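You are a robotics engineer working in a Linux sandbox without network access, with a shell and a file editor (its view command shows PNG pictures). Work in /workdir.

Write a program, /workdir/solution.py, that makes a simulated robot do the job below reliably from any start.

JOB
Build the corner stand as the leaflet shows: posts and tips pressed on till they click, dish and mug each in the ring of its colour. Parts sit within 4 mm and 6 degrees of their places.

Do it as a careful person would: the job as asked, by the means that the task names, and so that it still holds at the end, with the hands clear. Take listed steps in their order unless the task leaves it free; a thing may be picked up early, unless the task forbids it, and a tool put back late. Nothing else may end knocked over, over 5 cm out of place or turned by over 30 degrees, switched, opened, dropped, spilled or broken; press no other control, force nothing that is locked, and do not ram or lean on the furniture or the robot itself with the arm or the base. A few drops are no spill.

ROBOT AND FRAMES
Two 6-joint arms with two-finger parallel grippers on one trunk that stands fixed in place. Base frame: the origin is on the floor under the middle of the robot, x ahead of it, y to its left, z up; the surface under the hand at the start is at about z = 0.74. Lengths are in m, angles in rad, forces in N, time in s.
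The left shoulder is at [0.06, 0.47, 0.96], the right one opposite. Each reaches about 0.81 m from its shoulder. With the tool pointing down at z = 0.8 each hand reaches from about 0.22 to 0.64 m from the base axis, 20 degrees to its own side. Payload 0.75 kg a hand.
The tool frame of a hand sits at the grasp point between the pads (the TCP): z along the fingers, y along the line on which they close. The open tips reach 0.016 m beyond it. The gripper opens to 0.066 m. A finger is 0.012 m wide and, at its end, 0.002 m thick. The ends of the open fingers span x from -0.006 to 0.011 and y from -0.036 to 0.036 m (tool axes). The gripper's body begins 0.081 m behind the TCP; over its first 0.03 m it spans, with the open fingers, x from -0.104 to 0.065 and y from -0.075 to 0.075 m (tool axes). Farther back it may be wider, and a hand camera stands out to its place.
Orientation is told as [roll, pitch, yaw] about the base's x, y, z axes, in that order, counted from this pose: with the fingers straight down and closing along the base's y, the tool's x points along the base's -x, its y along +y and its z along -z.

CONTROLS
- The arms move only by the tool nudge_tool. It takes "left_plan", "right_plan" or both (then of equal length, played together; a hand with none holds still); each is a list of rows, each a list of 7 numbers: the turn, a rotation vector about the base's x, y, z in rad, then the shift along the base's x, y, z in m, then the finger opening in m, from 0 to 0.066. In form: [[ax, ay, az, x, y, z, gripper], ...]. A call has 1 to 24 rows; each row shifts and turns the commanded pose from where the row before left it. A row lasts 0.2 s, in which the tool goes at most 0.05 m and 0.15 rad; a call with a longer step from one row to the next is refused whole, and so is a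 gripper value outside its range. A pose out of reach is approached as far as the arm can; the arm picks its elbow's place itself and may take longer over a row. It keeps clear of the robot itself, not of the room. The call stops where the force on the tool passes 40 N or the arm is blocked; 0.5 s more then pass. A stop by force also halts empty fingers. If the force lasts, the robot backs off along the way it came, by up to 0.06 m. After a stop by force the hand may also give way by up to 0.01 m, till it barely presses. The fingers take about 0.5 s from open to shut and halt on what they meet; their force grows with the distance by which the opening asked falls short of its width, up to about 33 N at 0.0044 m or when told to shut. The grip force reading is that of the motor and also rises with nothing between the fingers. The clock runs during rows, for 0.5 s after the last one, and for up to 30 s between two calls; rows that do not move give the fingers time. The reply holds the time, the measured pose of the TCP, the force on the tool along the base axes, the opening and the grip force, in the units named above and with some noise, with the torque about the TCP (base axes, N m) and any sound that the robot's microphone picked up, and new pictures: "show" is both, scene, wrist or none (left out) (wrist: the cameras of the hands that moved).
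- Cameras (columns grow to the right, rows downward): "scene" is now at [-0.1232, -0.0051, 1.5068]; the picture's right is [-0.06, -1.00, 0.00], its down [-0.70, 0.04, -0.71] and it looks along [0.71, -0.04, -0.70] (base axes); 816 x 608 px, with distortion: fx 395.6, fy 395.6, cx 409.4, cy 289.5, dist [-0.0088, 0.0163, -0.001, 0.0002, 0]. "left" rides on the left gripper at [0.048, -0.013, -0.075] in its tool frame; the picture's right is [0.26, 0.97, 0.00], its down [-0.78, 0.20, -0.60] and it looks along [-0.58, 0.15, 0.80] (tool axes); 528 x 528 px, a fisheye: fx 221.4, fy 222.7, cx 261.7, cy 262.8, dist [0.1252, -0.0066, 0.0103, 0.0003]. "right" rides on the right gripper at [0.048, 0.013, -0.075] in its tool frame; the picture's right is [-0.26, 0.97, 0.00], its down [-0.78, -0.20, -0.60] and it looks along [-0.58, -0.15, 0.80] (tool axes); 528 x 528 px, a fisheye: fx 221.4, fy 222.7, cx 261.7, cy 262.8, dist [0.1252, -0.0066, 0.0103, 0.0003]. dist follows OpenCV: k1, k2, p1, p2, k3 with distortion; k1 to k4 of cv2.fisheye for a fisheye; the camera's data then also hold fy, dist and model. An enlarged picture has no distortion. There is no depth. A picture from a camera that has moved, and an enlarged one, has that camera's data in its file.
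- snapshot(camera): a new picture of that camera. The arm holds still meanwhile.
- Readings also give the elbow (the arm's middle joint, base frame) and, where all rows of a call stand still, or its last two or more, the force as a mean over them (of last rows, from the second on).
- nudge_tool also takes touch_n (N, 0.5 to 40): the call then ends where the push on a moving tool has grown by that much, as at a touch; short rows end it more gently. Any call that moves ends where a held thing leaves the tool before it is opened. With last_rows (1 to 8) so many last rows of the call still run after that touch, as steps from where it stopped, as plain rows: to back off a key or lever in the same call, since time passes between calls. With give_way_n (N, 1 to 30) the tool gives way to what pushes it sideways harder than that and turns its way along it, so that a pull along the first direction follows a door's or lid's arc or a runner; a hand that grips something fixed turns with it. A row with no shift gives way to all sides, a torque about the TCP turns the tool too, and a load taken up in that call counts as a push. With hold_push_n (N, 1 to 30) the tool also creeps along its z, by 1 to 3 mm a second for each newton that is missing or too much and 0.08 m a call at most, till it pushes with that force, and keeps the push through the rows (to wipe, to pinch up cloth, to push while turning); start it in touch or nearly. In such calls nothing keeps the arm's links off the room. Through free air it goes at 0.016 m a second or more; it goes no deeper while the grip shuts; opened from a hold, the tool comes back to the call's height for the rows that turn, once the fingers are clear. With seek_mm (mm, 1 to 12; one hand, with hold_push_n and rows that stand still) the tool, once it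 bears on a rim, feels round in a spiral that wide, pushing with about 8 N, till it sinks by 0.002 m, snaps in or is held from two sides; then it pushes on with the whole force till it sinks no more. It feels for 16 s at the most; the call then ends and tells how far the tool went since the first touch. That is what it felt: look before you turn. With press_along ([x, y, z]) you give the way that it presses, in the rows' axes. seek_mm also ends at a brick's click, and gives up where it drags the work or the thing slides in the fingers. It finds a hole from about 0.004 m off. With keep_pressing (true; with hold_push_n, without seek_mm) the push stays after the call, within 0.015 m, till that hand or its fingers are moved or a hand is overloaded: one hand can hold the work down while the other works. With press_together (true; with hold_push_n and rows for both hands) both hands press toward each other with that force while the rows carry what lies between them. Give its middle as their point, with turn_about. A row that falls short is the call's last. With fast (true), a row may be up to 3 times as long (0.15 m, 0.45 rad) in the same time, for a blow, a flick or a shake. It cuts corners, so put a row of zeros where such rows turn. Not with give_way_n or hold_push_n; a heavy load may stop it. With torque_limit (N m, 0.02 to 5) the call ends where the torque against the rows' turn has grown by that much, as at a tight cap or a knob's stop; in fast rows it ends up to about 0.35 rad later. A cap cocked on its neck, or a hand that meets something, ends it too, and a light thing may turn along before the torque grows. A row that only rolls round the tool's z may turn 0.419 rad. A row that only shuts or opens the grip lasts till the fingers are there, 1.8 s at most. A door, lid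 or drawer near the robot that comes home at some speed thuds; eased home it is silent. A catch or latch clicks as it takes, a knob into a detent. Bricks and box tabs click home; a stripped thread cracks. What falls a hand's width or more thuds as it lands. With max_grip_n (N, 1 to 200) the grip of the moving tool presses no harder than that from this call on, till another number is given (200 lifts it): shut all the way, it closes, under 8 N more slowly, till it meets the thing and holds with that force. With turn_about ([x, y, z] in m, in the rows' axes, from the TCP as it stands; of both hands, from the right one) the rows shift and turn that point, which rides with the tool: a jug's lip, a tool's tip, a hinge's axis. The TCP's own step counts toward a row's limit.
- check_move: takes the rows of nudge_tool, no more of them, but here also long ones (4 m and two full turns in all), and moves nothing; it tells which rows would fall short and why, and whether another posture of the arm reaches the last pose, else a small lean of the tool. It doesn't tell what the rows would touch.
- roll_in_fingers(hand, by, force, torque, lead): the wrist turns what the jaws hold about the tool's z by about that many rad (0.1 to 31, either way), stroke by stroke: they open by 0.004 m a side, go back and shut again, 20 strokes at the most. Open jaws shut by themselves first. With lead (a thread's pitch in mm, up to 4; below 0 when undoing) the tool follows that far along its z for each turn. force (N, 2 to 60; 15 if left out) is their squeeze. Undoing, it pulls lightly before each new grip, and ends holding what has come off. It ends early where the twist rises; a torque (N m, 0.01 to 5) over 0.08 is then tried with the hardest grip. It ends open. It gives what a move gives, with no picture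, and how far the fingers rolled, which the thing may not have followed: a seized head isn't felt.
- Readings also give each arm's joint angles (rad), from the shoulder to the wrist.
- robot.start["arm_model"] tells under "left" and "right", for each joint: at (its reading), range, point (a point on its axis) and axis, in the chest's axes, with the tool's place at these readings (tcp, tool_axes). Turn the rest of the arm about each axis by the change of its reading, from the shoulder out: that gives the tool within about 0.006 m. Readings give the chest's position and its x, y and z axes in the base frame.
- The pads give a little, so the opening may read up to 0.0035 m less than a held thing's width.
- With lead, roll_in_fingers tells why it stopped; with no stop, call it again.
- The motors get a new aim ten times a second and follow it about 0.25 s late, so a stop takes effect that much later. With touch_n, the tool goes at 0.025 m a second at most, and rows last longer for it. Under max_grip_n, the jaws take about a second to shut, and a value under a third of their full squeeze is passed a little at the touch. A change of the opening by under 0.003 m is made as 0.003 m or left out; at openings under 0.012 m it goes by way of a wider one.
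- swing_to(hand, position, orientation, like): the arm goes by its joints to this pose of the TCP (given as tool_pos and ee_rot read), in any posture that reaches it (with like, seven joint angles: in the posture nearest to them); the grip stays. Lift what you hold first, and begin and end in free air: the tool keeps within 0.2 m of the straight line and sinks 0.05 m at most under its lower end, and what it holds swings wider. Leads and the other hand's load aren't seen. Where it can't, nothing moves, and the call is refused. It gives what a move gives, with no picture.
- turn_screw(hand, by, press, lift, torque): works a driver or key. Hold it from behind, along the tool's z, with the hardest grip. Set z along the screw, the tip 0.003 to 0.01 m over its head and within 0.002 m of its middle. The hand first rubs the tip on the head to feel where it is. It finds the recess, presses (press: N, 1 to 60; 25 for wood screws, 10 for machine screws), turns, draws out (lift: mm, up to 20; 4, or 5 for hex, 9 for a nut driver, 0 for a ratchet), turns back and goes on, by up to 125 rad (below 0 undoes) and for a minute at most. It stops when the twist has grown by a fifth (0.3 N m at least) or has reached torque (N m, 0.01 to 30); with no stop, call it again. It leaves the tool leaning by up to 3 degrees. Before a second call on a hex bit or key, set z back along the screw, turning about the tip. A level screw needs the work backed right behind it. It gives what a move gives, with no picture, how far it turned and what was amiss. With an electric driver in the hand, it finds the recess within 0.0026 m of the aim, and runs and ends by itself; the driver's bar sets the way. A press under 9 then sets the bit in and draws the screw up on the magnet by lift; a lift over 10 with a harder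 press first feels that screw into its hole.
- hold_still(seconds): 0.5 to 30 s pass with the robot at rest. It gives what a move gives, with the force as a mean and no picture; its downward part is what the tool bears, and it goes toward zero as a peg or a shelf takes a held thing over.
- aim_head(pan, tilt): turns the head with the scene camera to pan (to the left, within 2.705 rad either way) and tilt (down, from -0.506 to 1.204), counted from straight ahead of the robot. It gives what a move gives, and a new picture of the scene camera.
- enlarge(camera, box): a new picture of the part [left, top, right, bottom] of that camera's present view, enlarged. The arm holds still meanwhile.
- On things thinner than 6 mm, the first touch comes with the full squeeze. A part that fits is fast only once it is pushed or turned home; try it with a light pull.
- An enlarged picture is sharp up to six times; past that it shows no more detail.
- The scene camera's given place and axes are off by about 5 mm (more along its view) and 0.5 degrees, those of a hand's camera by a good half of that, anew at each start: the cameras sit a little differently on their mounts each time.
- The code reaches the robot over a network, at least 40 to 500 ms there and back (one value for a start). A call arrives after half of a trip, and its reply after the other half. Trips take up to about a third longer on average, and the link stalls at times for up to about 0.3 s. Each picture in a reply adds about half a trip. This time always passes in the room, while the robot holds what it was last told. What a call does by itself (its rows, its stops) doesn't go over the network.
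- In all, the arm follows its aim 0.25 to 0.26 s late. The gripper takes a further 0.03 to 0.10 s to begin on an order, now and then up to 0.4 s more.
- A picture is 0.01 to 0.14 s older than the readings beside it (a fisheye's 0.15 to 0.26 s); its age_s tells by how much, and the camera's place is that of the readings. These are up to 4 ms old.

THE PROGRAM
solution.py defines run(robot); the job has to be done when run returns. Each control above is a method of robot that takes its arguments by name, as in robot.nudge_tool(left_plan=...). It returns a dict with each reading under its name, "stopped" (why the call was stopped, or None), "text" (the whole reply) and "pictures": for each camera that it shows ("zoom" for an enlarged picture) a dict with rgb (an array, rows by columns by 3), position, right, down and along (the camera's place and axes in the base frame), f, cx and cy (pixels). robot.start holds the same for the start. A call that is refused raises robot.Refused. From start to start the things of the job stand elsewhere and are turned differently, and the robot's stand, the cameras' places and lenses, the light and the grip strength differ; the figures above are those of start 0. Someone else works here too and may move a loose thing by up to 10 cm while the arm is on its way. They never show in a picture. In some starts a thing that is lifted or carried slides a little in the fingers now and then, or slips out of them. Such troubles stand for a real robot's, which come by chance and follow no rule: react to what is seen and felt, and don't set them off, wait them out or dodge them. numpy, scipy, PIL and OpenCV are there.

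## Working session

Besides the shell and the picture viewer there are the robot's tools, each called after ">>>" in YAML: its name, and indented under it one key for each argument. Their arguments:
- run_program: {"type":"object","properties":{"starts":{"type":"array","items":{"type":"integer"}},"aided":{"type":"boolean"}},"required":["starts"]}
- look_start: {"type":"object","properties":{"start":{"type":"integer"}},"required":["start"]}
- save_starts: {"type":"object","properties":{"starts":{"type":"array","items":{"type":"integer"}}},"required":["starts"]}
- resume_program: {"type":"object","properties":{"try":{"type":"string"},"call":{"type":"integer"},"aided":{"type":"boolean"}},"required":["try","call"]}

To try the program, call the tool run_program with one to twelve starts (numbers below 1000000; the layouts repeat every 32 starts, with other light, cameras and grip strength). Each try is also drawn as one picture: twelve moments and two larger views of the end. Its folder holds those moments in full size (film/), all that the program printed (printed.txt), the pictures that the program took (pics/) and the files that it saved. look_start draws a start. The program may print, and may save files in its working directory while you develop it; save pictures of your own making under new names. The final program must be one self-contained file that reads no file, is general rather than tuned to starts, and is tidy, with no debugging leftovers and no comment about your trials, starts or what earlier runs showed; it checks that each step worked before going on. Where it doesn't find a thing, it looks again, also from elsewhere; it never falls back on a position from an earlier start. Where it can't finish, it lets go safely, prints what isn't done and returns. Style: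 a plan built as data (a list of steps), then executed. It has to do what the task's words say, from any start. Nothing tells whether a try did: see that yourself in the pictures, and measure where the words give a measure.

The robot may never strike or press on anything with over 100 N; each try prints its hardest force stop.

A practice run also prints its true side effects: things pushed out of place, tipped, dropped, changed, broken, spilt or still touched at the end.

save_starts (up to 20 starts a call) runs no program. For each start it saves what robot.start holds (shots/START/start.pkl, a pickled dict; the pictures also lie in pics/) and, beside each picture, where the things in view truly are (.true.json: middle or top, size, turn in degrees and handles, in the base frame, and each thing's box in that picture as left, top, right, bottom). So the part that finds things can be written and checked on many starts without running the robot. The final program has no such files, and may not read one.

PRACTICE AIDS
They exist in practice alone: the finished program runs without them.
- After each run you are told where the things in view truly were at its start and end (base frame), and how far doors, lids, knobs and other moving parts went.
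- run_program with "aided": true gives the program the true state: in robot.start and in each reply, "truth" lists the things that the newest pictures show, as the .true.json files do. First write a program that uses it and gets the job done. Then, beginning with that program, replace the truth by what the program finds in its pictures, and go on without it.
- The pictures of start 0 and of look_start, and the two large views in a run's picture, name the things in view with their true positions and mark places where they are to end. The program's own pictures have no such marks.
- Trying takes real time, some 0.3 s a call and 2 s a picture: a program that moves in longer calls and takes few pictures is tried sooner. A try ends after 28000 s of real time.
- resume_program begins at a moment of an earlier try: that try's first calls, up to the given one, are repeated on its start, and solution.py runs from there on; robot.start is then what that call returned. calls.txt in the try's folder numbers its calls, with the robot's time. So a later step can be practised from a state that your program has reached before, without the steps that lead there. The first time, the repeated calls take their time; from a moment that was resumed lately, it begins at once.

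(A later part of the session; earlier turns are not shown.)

```bash
cd /workdir; cat src/d_vision.py src/e_arm.py
```

```text
# ----------------------------------------------------------------------------
# Pictures, and fitting the models' edges to them
# ----------------------------------------------------------------------------

def camera_pose(picture):
    u, _, v = np.linalg.svd(np.array([picture["right"], picture["down"], picture["along"]], float).T)
    return pose(picture["position"], u @ v)


def features(rgb):
    """Brightness, orange against blue and green, on the scale of LOOKS."""
    red, green, blue = np.moveaxis(rgb, -1, 0)
    total = red + green + blue + 30
    return np.stack([0.12 * np.log(total / 3), (red - blue) / total, (green - (red + blue) / 2) / total], -1)


def sample(image, pixels):
    flat = np.asarray(pixels, np.float32).reshape(-1, 2)
    grid = np.resize(flat, (len(flat) // 1024 + 1, 1024, 2))
    values = cv2.remap(image, grid, None, cv2.INTER_LINEAR, borderMode=cv2.BORDER_REPLICATE)
    return values.reshape(-1, image.shape[2])[:len(flat)].reshape(*np.shape(pixels)[:-1], -1)


class Rig:
    """What a camera rides on."""

    def __init__(self, frame):
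        self.pose = frame


class View:
    """A picture taken by a camera that sits at `mount` on `rig`."""

    def __init__(self, picture, rig, mount=np.eye(4)):
        self.rig, self.mount = rig, mount
        self.focal = np.array([picture["f"], picture.get("fy", picture["f"])], float)
        self.middle = np.array([picture["cx"], picture["cy"]], float)
        self.model, self.dist = picture.get("model"), picture.get("dist")
        self.rgb = picture["rgb"].astype(np.float32)
        self.size = np.array(self.rgb.shape[1::-1])
        self.gradients = {}

    @property
    def pose(self):
        return self.rig.pose @ self.mount

    @property
    def eye(self):
        return self.pose[:3, 3]

    def project(self, points):
        p = apply(inv(self.pose), points)
        if self.model == "fisheye":
            angle = np.arctan2(np.hypot(p[..., :1], p[..., 1:2]), p[..., 2:])
            xy = unit(p[..., :2]) * angle * np.polyval([*self.dist[::-1], 1], angle ** 2)
        else:
            xy = p[..., :2] / np.maximum(p[..., 2:], 1e-4)
            if self.model:
                k1, k2, p1, p2, k3 = self.dist
                r2 = np.minimum((xy ** 2).sum(-1, keepdims=True), 4.0)
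                xy = xy * (np.polyval([k3, k2, k1, 1], r2) + 2 * xy @ [[p2], [p1]]) + r2 * [p2, p1]
        return xy * self.focal + self.middle

    def rays(self, pixels):
        xy = (pixels - self.middle) / self.focal
        if self.model == "fisheye":
            angles = np.linspace(0, 1.7, 600)
            angle = np.interp(norm(xy, axis=1), angles * np.polyval([*self.dist[::-1], 1], angles ** 2), angles)
            local = np.c_[unit(xy) * np.sin(angle)[:, None], np.cos(angle)]
        else:
            if self.model:
                xy = cv2.undistortPoints(xy[:, None], np.eye(3), np.array(self.dist, float))[:, 0]
            local = unit(np.c_[xy, np.ones(len(xy))])
        return local @ self.pose[:3, :3].T

    def shows(self, pixels, border=4):
        inside = ((pixels > border) & (pixels < self.size - 1 - border)).all(-1)
        if self.model == "fisheye":
            inside &= norm(pixels - self.middle, axis=-1) < 275
        return inside

    def scale_at(self, point):
        """About how many pixels a metre takes at that point."""
        return self.focal[0] / norm(point - self.eye)

    def gradient(self, blur):
        """The steps of the features along the rows and along the columns, as high as they are at an edge."""
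        if blur not in self.gradients:
            down, right = np.gradient(cv2.GaussianBlur(features(self.rgb), (0, 0), blur), axis=(0, 1))
            self.gradients[blur] = np.dstack([right, down]) * float(2.5 * np.hypot(blur, 1))
        return self.gradients[blur]


class Edges:
    """The points of a thing's edges at which a view should show a change of colour."""

    def __init__(self, view, thing, things, spacing=5.0):
        self.view, self.thing = view, thing
        eye, scale = view.eye, view.scale_at(thing.centre)
        pieces = [piece for solid in thing.solids
                  for piece in solid.edges(apply(inv(thing.pose), eye), max(spacing / scale, 0.0006))]
        local, along = (np.vstack(part) for part in zip(*pieces))
        points, along = apply(thing.pose, local), along @ thing.pose[:3, :3].T
        shown = view.shows(view.project(points)) & ((points - eye) @ view.pose[:3, Z] > 0.005)
        local, points, along = local[shown], points[shown], along[shown]
        across = unit(np.cross(points - eye, along))
        beside = points + np.multiply.outer([-2.5 / scale - 0.0003, -0.0003, 0.0003, 2.5 / scale + 0.0003], across)
        depth, material, owner = (a.reshape(4, -1) for a in cast(things, eye, unit(beside - eye).reshape(-1, 3)))
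        change = LOOK[material[2]] - LOOK[material[1]]
        front = np.argmin(depth[1:3], axis=0) + 1, np.arange(len(points))
        keep = ((owner[front] == things.index(thing)) & (abs(depth[front] - norm(points - eye, axis=1)) < 0.008)
                & (material[0] == material[1]) & (material[2] == material[3]) & (norm(change, axis=1) > 0.05)
                & ~np.isin(material, (MATERIAL["robot"], MATERIAL["room"])).any(0))
        self.local, self.change, self.wooden = local[keep], change[keep], WOODEN[material[:, keep]].all(0)
        self.pixels = self.targets = view.project(points[keep])
        self.normals = unit(view.project(points[keep] + 1e-4 * along[keep]) - self.pixels)[:, ::-1] * [1, -1]
        side = view.project(points[keep] + 1e-4 * across[keep]) - self.pixels
        self.normals *= np.sign((side * self.normals).sum(1, keepdims=True))
        self.found = np.zeros(len(self.local), bool)

    def __len__(self):
        return len(self.local)

    def strength(self, steps, some=slice(None)):
        """The share of the expected change that is in these steps; between two kinds of wood any change counts."""
        change = self.change[some]
        expected = (steps * (change / (change ** 2).sum(1, keepdims=True))).sum(-1)
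        return np.where(self.wooden[some], np.hypot(2 * steps[..., 0], steps[..., 1]) / 0.13, expected)

    def search(self, reach):
        """Looks up to `reach` pixels across each edge for the change of colour."""
        offsets = np.arange(-reach - 4, reach + 4.1, 0.5)[:, None]
        line, along = self.pixels + offsets[..., None] * self.normals, self.normals[:, ::-1] * [1, -1]
        strip = np.mean([sample(self.view.rgb, line + k * along) for k in (-1.5, 0, 1.5)], axis=0)
        step = self.strength(8 * gaussian_filter1d(features(strip), 2.0, axis=0, order=1))
        peak = (step >= np.roll(step, 1, 0)) & (step > np.roll(step, -1, 0)) & (abs(offsets) <= reach)
        merit = np.where(peak, np.minimum(step, 1.2) * np.exp(-(offsets / (1.3 * reach)) ** 2), 0)
        best, points = merit.argmax(0), np.arange(len(self))
        self.found = (merit[best, points] > 0) & (step[best, points] > 0.17)
        # The features tell which edge it is, but lean toward its dark side: the plain colours tell where it lies.
        slope = norm(gaussian_filter1d(strip, 1.5, axis=0, order=1), axis=-1)
        best = np.where(abs(offsets - offsets[best, 0]) <= 1.5, slope, 0).argmax(0).clip(1, len(offsets) - 2)
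        before, top, after = (slope[best + k, points] for k in (-1, 0, 1))
        offset = offsets[best, 0] + 0.25 * np.clip((before - after) / np.minimum(before - 2 * top + after, -1e-9), -1, 1)
        self.targets = self.pixels + np.where(self.found, offset, 0)[:, None] * self.normals

    def errors(self):
        return ((self.targets - self.view.project(apply(self.thing.pose, self.local))) * self.normals).sum(1)

    def contrast(self, gradient, pixels, some=slice(None)):
        """For each set of places of the points: how well the edges show there, 1 at best."""
        steps, (x, y) = sample(gradient, pixels), self.normals[some].T[..., None]
        across = self.strength(x * steps[..., :3] + y * steps[..., 3:], some)
        along = self.strength(y * steps[..., :3] - x * steps[..., 3:], some)
        return np.clip(2.5 * (across - abs(along)), -0.3, 1).mean(-1)

    def motion(self, body):
        """How the points move in the picture with a twist of a body."""
        sign = self.thing.moves_with(body) - (body is self.view.rig)
        if not sign:
            return np.zeros((len(self), 2, 6))
        points = apply(self.thing.pose, self.local)
        here = self.view.project(points)
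        shift = np.stack([self.view.project(points + 1e-5 * axis) - here for axis in np.eye(3)], -1) / 1e-5
        return sign * np.concatenate([shift, np.cross((points - body.pose[:3, 3])[:, None], shift)], -1)

    def slopes(self, free):
        """How the errors fall with a twist of each free body."""
        return np.hstack([np.einsum("ij,ijk->ik", self.normals, self.motion(body)) for body in free])


def all_edges(views, things, subjects):
    return [edges for view in views for thing in subjects if len(edges := Edges(view, thing, things))]


def likeness(views, things, subjects):
    """How well the subjects' edges show in the pictures (1 at best), and how many points of them are in sight."""
    edges = all_edges(views, things, subjects)
    count = sum(map(len, edges))
    return sum(len(e) * e.contrast(e.view.gradient(1), e.pixels) for e in edges) / (count + 3), count


def move_body(body, twist, things):
    """Twists a body, and with it what it holds."""
    before = body.pose
    body.pose = twisted(before, twist)
    for thing in things:
        if thing is not body and thing.moves_with(body):
            thing.pose = body.pose @ inv(before) @ thing.pose


def hunt(views, things, subjects, body, covariance):
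    """Tries many likely twists of a body, and applies the one that lays the edges best on the pictures."""
    edges = all_edges(views, things, subjects)
    if not edges:
        return
    some = slice(None, None, sum(map(len, edges)) // 200 + 1)
    root = np.linalg.cholesky(covariance)
    motions = [e.motion(body)[some] @ root for e in edges]
    shares = np.array([len(m) for m in motions]) / sum(map(len, motions))
    random, best = np.random.default_rng(0), np.zeros((1, 6))
    for width, count in ((1.3, 4000), (0.45, 2000), (0.2, 1000), (0.1, 1000)):
        tries = np.vstack([best, np.resize(best, (count, 6)) + width * random.standard_normal((count, 6))])
        score = -0.004 * (tries ** 2).sum(1)
        for e, motion, share in zip(edges, motions, shares):
            blur = 2 ** int(np.log2(np.clip(width * np.median(norm(motion, axis=(1, 2))) / 2.5, 1, 8)))
            pixels = e.pixels[some] + np.einsum("ijk,nk->nij", motion, tries)
            score += share * e.contrast(e.view.gradient(blur), pixels, some)
        best = tries[np.argsort(-score)[:25]]
    move_body(body, root @ best[0], things)


def fit(views, things, subjects, priors, reaches=(8, 5, 3), starts=None):
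    """Moves the bodies in `priors` (body: covariance) till the subjects' edges lie on the pictures.

    `starts` has the poses from which some priors count. Returns the covariance of each body.
    """
    free = list(priors)
    firmness = block_diag(*[inv(priors[body]) for body in free])
    moved = np.concatenate([twist_between((starts or {}).get(body, body.pose), body.pose) for body in free])
    for reach in reaches:
        edges = all_edges(views, things, subjects)
        for e in edges:
            e.search(reach)
        slopes = [e.slopes(free) for e in edges]
        for width in (0.6 * reach, 0.35 * reach, 0.25 * reach):
            normal, pull = firmness.copy(), -firmness @ moved
            for e, slope in zip(edges, slopes):
                noise = np.hypot(1.0, 0.00025 * e.view.scale_at(e.thing.centre))
                errors = e.errors()
                weight = e.found / (1 + (errors / width) ** 2) ** 2 / noise ** 2
                normal += slope.T @ (weight[:, None] * slope)
                pull += slope.T @ (weight * errors)
            step = np.linalg.solve(normal, pull)
            moved = moved + step
            for body, twist in zip(free, step.reshape(-1, 6)):
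                move_body(body, twist, things)
    covariance = inv(normal)
    return {body: covariance[6 * k:6 * k + 6, 6 * k:6 * k + 6] for k, body in enumerate(free)}


def scan(view, things, floors, kind, attitudes, within):
    """Scores and poses at which one more thing, resting on one of the floors, would fit the picture."""
    grid = np.mgrid[0:view.size[1]:3, 0:view.size[0]:3][::-1]
    pixels = grid.reshape(2, -1).T
    rays = view.rays(pixels)
    depth, material, _ = cast(floors, view.eye, rays)
    spots = view.eye + rays * np.minimum(depth, 9)[:, None]
    explained = np.isfinite(cast([thing for thing in things if thing not in floors], view.eye, rays)[0])
    explained = cv2.dilate(explained.reshape(grid.shape[1:]).astype(np.float32), np.ones((3, 3)))
    gradient = view.gradient(1.5) * (1 - cv2.resize(explained, tuple(view.size.tolist())))[..., None]
    usable = np.flatnonzero(view.shows(pixels) & within(spots))
    patches = np.c_[pixels // (0.25 * view.focal), material][usable]
    guesses = []
    for patch in np.unique(patches, axis=0):
        places = spots[usable[(patches == patch).all(1)]]
        middle = places.mean(0)
        backdrop = Thing("floor", pose(middle), [box((-2, 2), (-2, 2), (-0.02, 0), list(LOOKS)[int(patch[2])])])
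        for attitude in attitudes:
            thing = Thing(kind, pose(middle) @ attitude)
            edges = Edges(view, thing, [thing, backdrop], 3.0)
            if len(edges) < 10:
                continue
            points, shifts = apply(thing.pose, edges.local), places - middle
            for count, keep in ((10, len(shifts) // 20 + 10), (60, 40)):
                some = slice(None, None, max(1, len(points) // count))
                scores = edges.contrast(gradient, view.project(points[some] + shifts[:, None]), some)
                order = np.argsort(-scores)[:keep]
                shifts, scores = shifts[order], scores[order]
            guesses += zip(scores, pose(shifts) @ thing.pose)
    return guesses


# ----------------------------------------------------------------------------
# The arms
# ----------------------------------------------------------------------------

OPEN = 0.066
ROW_SHIFT, ROW_TURN, MAX_ROWS = 0.045, 0.135, 24
FINGERS_DOWN = about(Y, np.pi)

# Waist, shoulder, elbow, forearm roll, wrist and tool roll: all zero with the arm stretched straight ahead.
JOINT_AXES = (Z, Y, Y, X, Y, X)
JOINT_LOW = np.array([-2.0, -2.7, 0.45, -2.9, 0.22, -2.9])
JOINT_HIGH = np.array([2.0, -0.17, 2.7, 2.9, 2.12, 2.9])
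SLACK = np.array([1.4, 11.0, 5.0, 2.2, 2.8, 1.8]) * 1e-3  # half of each joint's friction band, rad
STIFFNESS = np.array([43.0, 265.0, 227.0, 10.0, 37.0, 10.4])  # of each joint's motor, N m per rad


def leaning(heading, lean):
    """The tool's pose with the fingers leaning from straight down toward a heading."""
    return about(Z, heading) @ about(Y, -np.asarray(lean)) @ FINGERS_DOWN


class Linkage:
    """The kinematics of an arm."""

    def __init__(self, model, chest):
        joints = np.array([*np.array(model["point"])[[1, 3, 5]], model["tcp"]]) + chest
        self.shoulder = joints[0]
        self.upper, self.fore, self.hand = norm(np.diff(joints, axis=0), axis=1)

    def frames(self, joints):
        """The frame at each joint, and last that of the tool."""
        frames = [pose(self.shoulder)]
        for axis, angle, length in zip(JOINT_AXES, joints.T, (0, self.upper, self.fore, 0, 0, self.hand)):
            frames.append(frames[-1] @ about(axis, angle) @ pose((length, 0, 0)))
        return frames[:-1] + [frames[-1] @ about(Y, np.pi / 2)]

    def tool(self, joints):
        return self.frames(joints)[-1]

    def joints(self, tools, least_bend=0.0):
        """The joint angles for poses of the tool; a pose out of reach is drawn in toward the shoulder."""
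        x, y, z = (tools[..., :3, 3] - self.hand * tools[..., :3, Z] - self.shoulder).T
        cosine = (x * x + y * y + z * z - self.upper ** 2 - self.fore ** 2) / (2 * self.upper * self.fore)
        waist, bend = np.arctan2(y, x), np.arccos(np.clip(cosine, -1, np.cos(least_bend)))
        pitch = -np.arctan2(z, np.hypot(x, y)) - np.arctan2(np.sin(bend), self.upper / self.fore + np.cos(bend))
        wrist = about(Y, -pitch - bend) @ about(Z, -waist) @ tools @ about(Y, -np.pi / 2)
        return np.stack([waist, pitch, bend, np.arctan2(wrist[..., 1, 0], -wrist[..., 2, 0]),
                         np.arccos(np.clip(wrist[..., 0, 0], -1, 1)),
                         np.arctan2(wrist[..., 0, 1], wrist[..., 0, 2])], -1)

    def jacobian(self, joints, point=(0, 0, 0)):
        """How a point of the tool moves and turns with each joint."""
        *frames, tool = self.frames(joints)
        axes = np.array([frame[:3, axis] for frame, axis in zip(frames, JOINT_AXES)])
        return np.vstack([np.cross(axes, apply(tool, point) - np.array(frames)[:, :3, 3]).T, axes.T])


class Arm:
    """One arm. Its `pose` is where the tool truly is: the readings, corrected by what the cameras saw."""

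    def __init__(self, robot, name):
        self.robot, self.name, self.side = robot, name, 1 if name == "left" else -1
        self.linkage = Linkage(robot.start["arm_model"][name], np.array(robot.start["chest position"]))
        # The errors of the readings: in the joints, in the shoulder's place, in the tool's frame,
        # and one in the tool's frame that wanders as the arm moves.
        self.error, self.wander = np.zeros(21), spread(0.0012, 0.007)
        self.covariance = block_diag(np.diag(np.square([0.025, 0.01, 0.015, 0.06, 0.03, 0.03, 0.008, 0.008, 0.003])),
                                     spread(0.003, 0.012), self.wander)
        self.hand, self.limbs = (Thing(kind, pose(), hand_solids(self.side, OPEN)) for kind in ("hand", "limbs"))
        self.held, self.clicked, self.joints = None, False, np.zeros(6)
        self.read(robot.start)
        self.camera = Rig(inv(self.pose) @ camera_pose(robot.start["pictures"][name]))
        # The motors' aim lies beyond the joints by a sag, and by the friction band on the side last taken up.
        self.aim, self.sag, self.slack, self.opening = self.joints, np.zeros(6), np.zeros(6), OPEN

    @property
    def pose(self):
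        return self.hand.pose

    def reading(self, name):
        return np.array(self.reply[f"{self.name}_{name}"], float)

    def read(self, reply):
        self.reply = reply
        self.clicked |= "snap" in str(reply.get("heard"))
        axes = Rotation.from_euler("xyz", self.reading("ee_rot")).as_matrix()
        joints = self.linkage.joints(pose(self.reading("tool_pos"), axes) @ FINGERS_DOWN)
        kept = np.exp(-norm(joints - self.joints))
        fade = np.r_[np.ones(15), np.full(6, kept)]
        self.error, self.covariance = fade * self.error, np.outer(fade, fade) * self.covariance
        self.covariance[15:, 15:] += (1 - kept ** 2) * self.wander
        self.joints, self.gap = joints, float(self.reading("finger_gap"))
        before, self.hand.pose = self.pose, self.true_pose(joints)
        if self.held:
            self.held.pose = self.pose @ inv(before) @ self.held.pose
        self.hand.reshape(hand_solids(self.side, self.gap))
        self.limbs.reshape(limb_solids([frame[:3, 3] for frame in self.linkage.frames(joints + self.error[:6])[1:4]]))

    def tool_error(self):
        return twisted(pose(), self.error[9:15] + self.error[15:])

    def true_pose(self, joints):
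        return pose(self.error[6:9]) @ self.linkage.tool(joints + self.error[:6]) @ self.tool_error()

    def joints_for(self, goals, least_bend=0.0):
        tools = pose(-self.error[6:9]) @ goals @ inv(self.tool_error())
        return self.linkage.joints(tools, least_bend + self.error[2]) - self.error[:6]

    def heading(self, point):
        x, y, _ = point - self.linkage.shoulder
        return np.arctan2(y, x)

    def error_slopes(self):
        axes = block_diag(self.pose[:3, :3], self.pose[:3, :3])
        return np.hstack([self.linkage.jacobian(self.joints + self.error[:6]), np.eye(6, 3), axes, axes])

    def doubt(self):
        """The covariance of the tool's true pose."""
        slopes = self.error_slopes()
        return slopes @ self.covariance @ slopes.T + spread(0.0002, 0.001)

    def looseness(self, slide):
        """The covariance of the held thing's pose; it slides between the pads more readily than across them."""
        axes, lever = self.pose[:3, :3], self.held.place - self.pose[:3, 3]
        carry = np.block([[axes, np.cross(axes.T, lever).T], [np.zeros((3, 3)), axes]])
        return carry @ np.diag(np.square([slide, 0.0007, slide, 0.025, 20 * slide, 0.025])) @ carry.T

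    def learn(self, doubt_left):
        """Takes over a pose of the hand that was found in a picture."""
        slopes, doubt = self.error_slopes(), self.doubt()
        gain = self.covariance @ slopes.T @ inv(doubt)
        for _ in range(3):
            self.error = self.error + gain @ twist_between(self.true_pose(self.joints), self.pose)
        self.error[15:] += slopes[:, 15:].T @ twist_between(self.true_pose(self.joints), self.pose)
        self.covariance = self.covariance - gain @ (doubt - doubt_left) @ gain.T

    def play(self, aims, free=True):
        """Leads the motors' aim through a list of joint angles."""
        rows, before = [], self.joints
        for aim in aims:
            twist = twist_between(self.linkage.tool(self.aim), self.linkage.tool(aim))
            count = int(max(norm(twist[:3]) / ROW_SHIFT, norm(twist[3:]) / ROW_TURN)) + 1
            rows += [[*map(float, np.roll(twist / count, 3)), float(self.opening)]] * count
            self.aim = aim
        for first in range(0, len(rows), MAX_ROWS):
            self.read(self.robot.nudge_tool(**{f"{self.name}_plan": rows[first:first + MAX_ROWS]}))
            stop = self.reply["stopped"] or next((key for key in self.reply if "out of reach" in key), None)
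            if stop:
                self.aim, self.slack = self.joints + self.sag + self.strain(), np.zeros(6)
                raise Trouble(f"the {self.name} arm stopped: {stop}")
        if free:
            lag, moved = self.aim - self.joints - self.sag, self.joints - before
            excess = lag - np.where(moved * self.slack > 0.002, self.slack * SLACK, np.clip(lag, -SLACK, SLACK))
            self.sag = self.sag + excess * (1.0 if norm(moved) > 0.15 else 0.5)

    def strain(self):
        """How far the motors' aim lies beyond the joints, going by the force that is read."""
        load = np.r_[self.reading("ft_force"), self.reading("torque")]
        return -self.linkage.jacobian(self.joints).T @ load / STIFFNESS

    def aims_along(self, path):
        """The aims that lead through a list of joint angles, with each joint's friction band taken up."""
        aims = []
        for joints, target in zip([self.joints, *path], path):
            self.slack = np.where(abs(target - joints) > 2e-4, np.sign(target - joints), self.slack)
            aims.append(target + self.sag + self.slack * SLACK)
        return aims

    def follow(self, path, free=True):
        """Goes through a list of joint angles and comes to rest gently."""
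        *path, last, end = [self.joints, *path]
        self.play(self.aims_along([*path, last, *easing(last, end)][1:]), free)

    def move(self, goal, stride=0.02, free=True):
        """Goes to a true pose along a straight line."""
        twist = twist_between(self.pose, goal)
        count = int(max(norm(twist[:3]) / stride, norm(twist[3:]) / 0.08)) + 1
        line = np.array([twisted(self.pose, twist * k / count) for k in range(1, count + 1)])
        path = self.joints_for(line, JOINT_LOW[2] - 0.05)
        if abs(np.diff([self.joints, *path], axis=0)).max() > 0.8:
            raise Trouble(f"the {self.name} wrist cannot follow a straight line here")
        self.follow(path, free)

    def settle(self, goal, point, across=0.0007, angle=0.025, tries=4):
        """Brings a point of the tool to where it would be at the goal, as nearly as a few small steps can."""
        tolerance = np.array([across, across, 0.002, angle, angle, angle])
        for _ in range(tries):
            miss = twist_between(self.pose @ pose(point), goal @ pose(point))
            if norm(miss[:2]) < across and (abs(miss) < tolerance).all():
                return
            jacobian = self.linkage.jacobian(self.joints + self.error[:6], point)
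            step = self.least_step(jacobian / tolerance[:, None], miss / tolerance)
            self.play(easing(self.aim, np.where(step == 0, self.aim, self.aims_along([self.joints + step])[0])))

    def least_step(self, jacobian, miss):
        """The joints' step for a small miss; a joint turns back through its friction band only if it must."""
        choices = []
        for still in itertools.product((False, True), repeat=2):
            moving, step = ~np.array([False, *still, False, False, False]), np.zeros(6)
            step[moving] = np.linalg.lstsq(jacobian[:, moving], miss, rcond=None)[0]
            scatter = moving * (0.0003 + 0.15 * abs(step) + 0.1 * SLACK * abs(np.sign(step) - self.slack))
            choices.append((norm(jacobian @ step - miss) ** 2 + norm(jacobian * scatter) ** 2, step))
        return min(choices, key=lambda choice: choice[0])[1]

    def press(self, goal, point, force):
        """Holds the tool at the goal and presses down with a force that acts at a point of the tool."""
        levers = -self.linkage.jacobian(self.joints + self.error[:6], point)[Z]
        self.slack = np.clip(levers / 0.05, -1, 1) * (force > 0)
        aim = self.joints_for(goal) + self.sag + self.slack * SLACK + force * levers / STIFFNESS
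        self.play(np.linspace(self.aim, aim, 5)[1:], free=False)

    def grip(self, opening):
        self.opening = opening
        self.rest()

    def rest(self):
        self.play([self.aim], free=False)


def easing(start, end):
    return [start + share * (end - start) for share in (0.6, 0.9, 1.0)]
```

```bash
cd /workdir; cat src/f_scene.py src/g_routes.py
```

```text
# ----------------------------------------------------------------------------
# What is where
# ----------------------------------------------------------------------------

WORK_LOW, WORK_HIGH = np.array([0.17, -0.5]), np.array([0.87, 0.62])
CAMERA_DOUBT = spread(0.005, 0.01)
SEEN = 0.35 # the least likeness of a thing that is taken to be there


def in_work_area(points):
    return ((points[:, :2] > WORK_LOW) & (points[:, :2] < WORK_HIGH)).all(1)


def attitudes_of(kind):
    """Lists of the ways in which a thing may rest, the usual ones first."""
    if kind == "tray":
        return [upright(kind, 60)[:30]]
    if kind == "leaflet":
        return [about(Z, np.linspace(-0.4, 0.4, 11))]
    if kind not in ROUND:
        return [upright(kind, 40)]
    if kind == "tip":
        return [[pose(), *lying(kind, 12)]]
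    return [[pose()]] + ([lying(kind, 32)] if kind in LYING_RADIUS else [])


def sliding(thing, shift):
    """The covariance of a thing that may have slid on what it rests on."""
    return spread(shift, 1e-4, 1e-4, shift / thing.size)


def overlaps(thing, others):
    """Whether a thing would stand where one of the others is."""
    spots = thing.centre[:2] + thing.size * np.mgrid[-1:1:15j, -1:1:15j].reshape(2, -1).T
    spots = spots[heights([thing], spots)[1] >= 0]
    return (heights(others, spots)[1] >= 0).mean() > 0.08


class Scene:
    """The things on the table, as the cameras have seen them."""

    def __init__(self, robot, arms):
        self.robot, self.arms = robot, arms
        self.things = [Thing("table", pose(TABLE_TOP * UP))]
        self.head = Rig(camera_pose(robot.start["pictures"]["scene"]))

    @property
    def bodies(self):
        """The things and the arms."""
        return self.things + [body for arm in self.arms for body in (arm.hand, arm.limbs)]

    def of_kind(self, *kinds):
        return [thing for thing in self.things if thing.kind in kinds]

    def missing(self, kind):
        return STOCK[kind] - len(self.of_kind(kind))

    def aim_head(self):
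        x, y, z = np.r_[(WORK_LOW + WORK_HIGH) / 2, TABLE_TOP] - self.head.pose[:3, 3]
        reply = self.robot.aim_head(pan=float(np.arctan2(y, x)), tilt=float(np.arctan2(-z, np.hypot(x, y))))
        self.head.pose = camera_pose(reply["pictures"]["scene"])

    def view(self, arm=None, points=None):
        """A new picture by an arm's camera or else the head's, enlarged round some points if they are given."""
        camera, *carrier = (arm.name, arm.hand, arm.camera.pose) if arm else ("scene", self.head)
        if points is None:
            return View(self.robot.snapshot(camera=camera)["pictures"][camera], *carrier)
        whole = View(self.robot.start["pictures"][camera], *carrier)
        pixels = whole.project(points)
        size = whole.size * np.clip((np.ptp(pixels, axis=0) / whole.size).max() * 1.1, 1 / 6, 0.9)
        corner = np.clip((pixels.min(0) + pixels.max(0) - size) / 2, 0, whole.size - size)
        reply = self.robot.enlarge(camera=camera, box=[int(side) for side in (*corner, *(corner + size))])
        return View(reply["pictures"]["zoom"], *carrier)

    def calibrate_camera(self, arm):
        """Finds how the camera sits on the hand, from where it shows the open fingertips."""
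        pictures = [self.robot.start["pictures"][arm.name], self.robot.snapshot(camera=arm.name)["pictures"][arm.name]]
        views = [View(picture, arm.camera) for picture in pictures]
        fingers = Thing("fingers", pose(), fingertips(OPEN, "finger"))
        things = [fingers, Thing("backdrop", pose(), [box((-5, 5), (-5, 5), (0.3, 0.4), "paper")])]
        start, doubt = arm.camera.pose, spread(0.003, 0.004)
        hunt(views, things, [fingers], arm.camera, doubt)
        fit(views, things, [fingers], {arm.camera: doubt / 4}, (4, 3, 3), {arm.camera: start})
        LOG("camera", arm.name, twist_between(start, arm.camera.pose), likeness(views, things, [fingers]))

    def landmarks(self):
        return [thing for thing in self.of_kind(*STOCK) if thing.kind != "leaflet" and not thing.in_hand]

    def refine(self, views, head_doubt):
        """Lays all known things on the head's pictures, and so finds how the head truly stands."""
        landmarks = self.landmarks()
        fit(views, self.bodies, landmarks,
            {self.head: head_doubt, **{thing: sliding(thing, 0.01) for thing in landmarks if not thing.holder}})

    def survey(self):
        """Checks from the head that every thing is where it was, and looks for those that are not."""
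        strips = np.linspace(WORK_LOW[1], WORK_HIGH[1], 8)
        views = [self.view()] + [
            self.view(points=level(list(itertools.product((WORK_LOW[0], WORK_HIGH[0]), sides)), TABLE_TOP))
            for sides in zip(strips[0::2], strips[3::2])]
        if self.landmarks():
            self.follow_stand(views)
            self.refine(views, CAMERA_DOUBT / 25)
            for thing in self.landmarks():
                quality, share = self.sighting(views, thing)
                LOG("recheck", thing, quality, share)
                if quality < SEEN / 2 and share > 0.4:
                    self.forget(thing)
        self.search(views)

    def follow_stand(self, views):
        """Finds the stand again, with all that is on it, if it has been moved."""
        for base in self.of_kind("base"):
            parts = [thing for thing in self.things if thing.moves_with(base)]
            before, best = base.pose, likeness(views, self.bodies, parts)[0]
            if best < SEEN:
                for shift in (0.05, 0.015):
                    hunt(views[:1], self.bodies, parts, base, spread(shift, 1e-4, 1e-4, 4 * shift))
                if likeness(views, self.bodies, parts)[0] < best:
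                    move_body(base, twist_between(base.pose, before), self.things)

    def sighting(self, views, thing):
        """The likeness of a thing to these views, and the share of its outline that nothing hides."""
        bodies = self.bodies + [thing] * (thing not in self.things)
        quality, count = likeness(views, bodies, [thing])
        return quality, count / (likeness(views, self.of_kind("table") + [thing], [thing])[1] + 1)

    def forget(self, thing):
        self.things.remove(thing)
        for other in self.things:
            if other.holder is thing:
                other.holder = None

    def search(self, views):
        """Looks in these views for the things whose places are not known."""
        for kind in STOCK:
            for attitudes in attitudes_of(kind):
                if self.missing(kind):
                    self.find(kind, attitudes, views)
                    if views[0].rig is self.head and kind in ("tray", "base"):
                        self.refine(views, CAMERA_DOUBT)

    def find(self, kind, attitudes, views, within=in_work_area):
        floors = self.of_kind("table") if kind == "tray" else self.of_kind("table", "tray")
        scanned = views[1:] if kind in ROUND and len(views) > 1 else views[:1]
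        guesses = [guess for view in scanned for guess in scan(view, self.bodies, floors, kind, attitudes, within)]
        tried, candidates = [], []
        for score, frame in sorted(guesses, key=lambda guess: -guess[0]):
            thing = Thing(kind, frame)
            near = [other for other in tried if norm(other.centre - thing.centre) < 0.35 * thing.size + 0.005]
            if len(tried) - len(near) >= 7 * self.missing(kind) + 3 or score < SEEN / 2:
                break
            if len(near) < 5 and all(norm(twist_between(other.pose, frame)[3:]) > 0.7 for other in near):
                tried.append(Thing(kind, frame))
                fit(views, self.bodies + [thing], [thing], {thing: sliding(thing, 0.006)})
                quality, share = self.sighting(views, thing)
                candidates.append((quality * min(1, 2 * share), thing))
        for quality, thing in sorted(candidates, key=lambda candidate: -candidate[0]):
            others = [other for other in self.things if other not in floors and not other.holder]
            LOG("found", kind, quality, thing, overlaps(thing, others))
            if quality > SEEN and self.missing(kind) and not overlaps(thing, others):
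                self.things.append(thing)

    def look(self, arm, part=None, support=None, closely=False):
        """Finds from an arm's camera where its hand truly is, and where the things near it are.

        The part is the one that the hand is about to take, holds or has let go. If it is going onto a support,
        the head's camera looks at the two from a second side.
        """
        arm.rest()
        views = [self.view(arm)]
        if closely:
            views.append(self.view(arm, part.centre + 0.02 * CUBE + part.size * CUBE / 2))
        if support:
            views.append(self.view(None, np.vstack([thing.centre + thing.size * CUBE / 2 for thing in (part, support)])))
        landmarks = [thing for thing in self.landmarks() if norm(thing.centre - views[0].eye) < 0.35 + thing.size]
        starts = {body: body.pose for body in (self.head, *self.bodies)}
        priors = {arm.hand: arm.doubt(), **{thing: sliding(thing, 0.0015) for thing in landmarks if not thing.holder}}
        hunt(views[:1], self.bodies, landmarks, arm.hand, 2 * arm.doubt())
        if support:
            priors[self.head] = CAMERA_DOUBT / 10
            if support.holder:
                priors[support] = spread(0.0005, 0.004)
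        subjects = landmarks + [part] * (part not in (None, *landmarks))
        if part:
            priors[part] = (arm.looseness(0.003) if part.in_hand else
                            spread(0.002, 0.03) if support else sliding(part, 0.004))
            hunt(views[:2 if closely else 1], self.bodies, [part], part, priors[part])
        doubts = fit(views, self.bodies, subjects, priors, starts={arm.hand: starts[arm.hand]})
        qualities = likeness(views, self.bodies, landmarks)[0], likeness(views, self.bodies, [part])[0] if part else 1
        LOG("look", self, arm, part, views, subjects, starts, qualities)
        if min(qualities) < SEEN:
            for body, frame in starts.items():
                body.pose = frame
            raise Trouble(f"the {arm.name} camera does not show the {part.kind if part else 'things'} where expected")
        arm.learn(doubts[arm.hand] + spread(0.0004, 0.002))
        return views


# ----------------------------------------------------------------------------
# Grasps, and routes from where a part is to its seat
# ----------------------------------------------------------------------------

WIDTH = {"post": 0.018, "tip": 0.02, "dish": 0.056, "mug": 0.048, "soap shelf": 0.003, "mug shelf": 0.003}
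# For each round part: the heights at which it may be taken, how far down the fingers, and what each way costs.
HOLDS = {"post": [(0.068, 0.002, 0.0), (0.068, 0.011, 0.5)], "tip": [(0.0145, 0.009, 0.0), (0.012, 0.011, 0.5)],
         "dish": [(0.016, 0.009, 0.0)], "mug": [(0.052, 0.002, 0.0)]}
RELAY_COST = 5.0


def opening_for(part):
    return min(WIDTH[part.kind] + 0.02, OPEN)


def grasps_of(kind):
    """Poses of the tool in a part's frame, and their costs: a round part by its sides, a shelf by its wall."""
    def fingers_at(point, heading, leans, depth):
        return pose(point) @ leaning(heading, leans) @ pose((-0.003, 0, -depth))

    if kind in ROUND:
        leans = np.arange(-3.1, 3.15, 0.1)
        return (np.vstack([fingers_at(height * UP, 0, leans, depth) for height, depth, _ in HOLDS[kind]]),
                np.concatenate([cost + np.minimum((leans - 0.35) ** 2, 1.5) for *_, cost in HOLDS[kind]]))
    leans, wall, walls = np.arange(-0.3, 0.75, 0.1), quadrant(0.0015), []
    for start, end, share in ((0, 1, 0.42), (0, 1, 0.54), (-1, 0, 0.58), (-1, 0, 0.46), (4, 5, 0.5), (9, 10, 0.5)):
        along = wall[end] - wall[start]
        for way in (along, -along):
            walls.append(fingers_at((*wall[start] + share * along, 0.022), np.arctan2(way[1], way[0]), leans, 0.009))
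    return np.vstack(walls), np.tile((leans - 0.2) ** 2, len(walls))


def same_poses(kind, frame):
    """The poses in which a part looks as it does in this one, and in which the fingers can get round it."""
    return frame @ all_round(1 if kind not in ROUND else 24 if abs(frame[2, 2]) > 0.5 else 2)


def surface_points(solid, spacing):
    points = []
    for a, b, c in solid.corners()[ConvexHull(solid.corners()).simplices]:
        count = int(max(norm(b - a), norm(c - a), norm(c - b)) / spacing * 1.5) + 1
        points += [a + (i * (b - a) + j * (c - a)) / count for i in range(count + 1) for j in range(count + 1 - i)]
    points = np.array(points)
    return np.vstack([solid.corners(), points[np.unique(points // spacing, axis=0, return_index=True)[1]]])


@functools.cache
def hand_points(side, opening):
    """Points on the hand, and the distance that each is to keep: more where the hand's place is known less well."""
    spacings = (0.005, 0.005, 0.012, 0.012, 0.02, 0.028, 0.02, 0.014)
    points = np.vstack(list(map(surface_points, hand_solids(side, opening), spacings)))
    return points, 0.08 * (FINGER[0][2] - points[:, Z])


class Terrain:
    """The things as seen from straight above: how high they reach, and how much room there is beside them."""

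    CELL, LAYER = 0.0025, 0.003
    CORNER = WORK_LOW - 0.1

    def __init__(self, things):
        self.cells = np.stack(np.meshgrid(*map(np.arange, self.CORNER, WORK_HIGH + 0.1, [self.CELL] * 2), indexing="ij"), -1)
        self.height = heights(things, self.cells.reshape(-1, 2))[0].reshape(self.cells.shape[:2])
        levels = np.arange(TABLE_TOP + 1e-4, self.height.max() + self.LAYER, self.LAYER)
        self.beside = np.array([cv2.distanceTransform((self.height < z).astype(np.uint8), cv2.DIST_L2, 5).clip(0, 255)
                                .astype(np.uint8) for z in levels])

    def room_at(self, points):
        """How far each point could be moved sideways before it met something."""
        row, column = np.moveaxis(np.clip((points[..., :2] - self.CORNER) / self.CELL + 0.5, 0,
                                          np.array(self.height.shape) - 1).astype(int), -1, 0)
        layer = np.clip((points[..., Z] - TABLE_TOP) / self.LAYER + 1, 0, len(self.beside) - 1).astype(int)
        return np.where(points[..., Z] > self.height[row, column], self.beside[layer, row, column] - 0.5, -1) * self.CELL

    def room(self, arm, joints, opening, under=0.001, load=np.zeros((0, 3))):
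        """The room round an arm in each posture, with some points that it carries and a gap kept under it all."""
        points, margins = hand_points(arm.side, opening)
        _, _, elbow, wrist, *_ = arm.linkage.frames(joints + arm.error[:6])
        forearm = np.linspace(elbow[:, :3, 3], wrist[:, :3, 3], 12, axis=1)
        points = np.hstack([apply(arm.true_pose(joints), np.vstack([points, load])), forearm])
        margins = np.r_[margins, np.zeros(len(load)), np.full(12, 0.05)]
        return (self.room_at(points - np.outer(margins + under, UP)) - margins).min(1)

    def free_spots(self, trays, radius):
        """Places on and between the trays where the floor is level and clear all round."""
        outline = np.vstack([apply(tray.pose, tray.solids[0].corners())[:, :2] for tray in trays])
        sides = ConvexHull(outline).equations
        disc = cv2.getStructuringElement(cv2.MORPH_ELLIPSE, (2 * int(radius / self.CELL) + 1,) * 2)
        free = ((cv2.dilate(self.height, disc) - cv2.erode(self.height, disc) < 0.001) & (self.height < TABLE_TOP + 0.007)
                & (self.cells @ sides[:, :2].T + sides[:, 2] < -0.02).all(-1))
        spots, depths = np.dstack([self.cells, self.height])[free], cv2.distanceTransform(free.astype(np.uint8), cv2.DIST_L2, 5)[free]
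        chosen = []
        while len(spots):
            chosen.append(spots[depths.argmax()])
            apart = norm(spots - chosen[-1], axis=1) > 0.045
            spots, depths = spots[apart], depths[apart]
        return chosen

    def path(self, arm, goal, opening):
        """Joint angles that lead straight up, across at the least safe height, and straight down to the goal."""
        load = np.zeros((0, 3))
        if arm.held:
            load = apply(inv(arm.pose) @ arm.held.pose, np.vstack([surface_points(s, 0.012) for s in arm.held.solids]))
        for height in max(arm.pose[2, 3], goal[2, 3]) + np.arange(0, 0.4, 0.025):
            up, down = (arm.joints_for(raised(end, np.linspace(0, height - end[2, 3], int((height - end[2, 3]) / 0.025) + 2)),
                                       JOINT_LOW[2]).clip(JOINT_LOW - 0.1, JOINT_HIGH) for end in (arm.pose, goal))
            across = np.linspace(up[-1], down[-1], int(max(abs(down[-1] - up[-1]) / (0.045, 0.06, 0.1, 0.12, 0.12, 0.12))) + 2)
            path = np.vstack([up[1:], across[1:], down[-2::-1]])
            if self.room(arm, across, opening, 0.025, load).min() > 0.025 and abs(np.diff(path, axis=0)).max() < 0.6:
                return path
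        raise Trouble(f"the {arm.name} arm has no free way")


class Planner:
    """Chooses the arm, the grasp and any stops on the table by which a part gets to its seat."""

    def __init__(self, scene, part, seat):
        self.scene, self.part, self.seats = scene, part, same_poses(part.kind, seat)
        self.terrain = Terrain([thing for thing in scene.things if thing is not part])
        self.grasps, self.grasp_costs = grasps_of(part.kind)

    def costs(self, arm, frames, grasps, leniency=0.0):
        """How awkward it is to hold the part in each frame by each grasp; infinite where it can't be done."""
        tools = (frames[:, None] @ grasps).reshape(-1, 4, 4)
        costs, usable = np.full(len(tools), np.inf), np.flatnonzero(tools[:, 2, Z] < -0.25)
        margin = np.array([0.0, 0.02, 0.05, 0.15, 0.08, 0.15]) * (1 - leniency)
        for height in (0.025, 0.0):
            joints = arm.joints_for(raised(tools[usable], height)).reshape(-1, 6)
            within = ((joints > JOINT_LOW + margin) & (joints < JOINT_HIGH - margin)).all(1)
            usable, joints = usable[within], joints[within]
        for some in np.array_split(np.arange(len(usable)), len(usable) // 300 + 1) if len(usable) else ():
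            room = self.terrain.room(arm, joints[some], opening_for(self.part), 0.001 - 0.002 * leniency)
            _, _, bend, roll, wrist, spin = joints[some].T
            costs[usable[some]] = np.where(
                room < 0.003 - 0.002 * leniency, np.inf,
                (0.006 / room.clip(0.001, 0.02)) ** 2 + (np.maximum(0.95 - bend, 0) / 0.33) ** 2
                + (np.maximum(0.7 - wrist, 0) / 0.35) ** 2 + 0.6 * roll ** 2 + 0.08 * spin ** 2)
        return costs.reshape(len(frames), len(grasps))

    def direct(self):
        """For each arm and grasp: the cost of going straight to the seat."""
        return {arm: self.costs(arm, self.seats, self.grasps).min(0) + self.grasp_costs for arm in self.scene.arms}

    def relays(self):
        """Poses in which the part may be put down, the cost of going on from each, and `direct` by way of them."""
        kind, trays = self.part.kind, self.scene.of_kind("tray")
        attitudes = [pose()] if kind in ROUND else list(upright(kind, 12))
        if kind in LYING_RADIUS and self.part.pose[2, 2] < 0.5:
            attitudes += list(lying(kind, 12))
        spots = self.terrain.free_spots(trays, 0.7 * self.part.size + 0.01) if trays else []
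        stops = [same_poses(kind, pose(spot) @ attitude) for spot in spots for attitude in attitudes]
        if not stops:
            return np.zeros((0, 4, 4)), np.zeros(0), self.direct
        sizes = [len(stop) for stop in stops]
        reach = {arm: np.minimum.reduceat(self.costs(arm, np.vstack(stops), self.grasps), np.cumsum(sizes) - sizes)
                 for arm in self.scene.arms}
        onward = self.direct
        for _ in range(3):
            rest = RELAY_COST + np.min([(reach[arm] + onward[arm]).min(1) for arm in reach], axis=0)
            onward = {arm: np.minimum(self.direct[arm], (reach[arm] + rest[:, None]).min(0) + self.grasp_costs) for arm in reach}
        return np.vstack(stops), np.repeat(rest, sizes), onward

    def pick(self, by_relays):
        """The cost of the best route for a resting part, and the arm and the grasp with which it begins."""
        frames, choices = same_poses(self.part.kind, self.part.pose), []
        for arm, onward in (self.relays[2] if by_relays else self.direct).items():
            costs = self.costs(arm, frames, self.grasps) + onward
            frame, grasp = np.unravel_index(costs.argmin(), costs.shape)
            choices.append((costs.min(), arm, inv(self.part.pose) @ frames[frame] @ self.grasps[grasp]))
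        return min(choices, key=lambda choice: choice[0])

    def place(self, arm, to_seat=True):
        """Where a held part is to go next: its pose there, and whether that is its seat."""
        grasp = (inv(self.part.pose) @ arm.pose)[None]
        costs = self.costs(arm, self.seats, grasp, 1.0)[:, 0]
        if to_seat and costs.min() < RELAY_COST + 3:
            return self.seats[costs.argmin()], True
        stops, rest, _ = self.relays
        others = self.costs(arm, stops, grasp, 1.0)[:, 0] + np.minimum(rest, 100)
        if to_seat and costs.min() < others.min(initial=np.inf):
            return self.seats[costs.argmin()], True
        if not np.isfinite(others).any():
            raise Trouble(f"there is no place for the {self.part.kind}")
        return stops[others.argmin()], False
```

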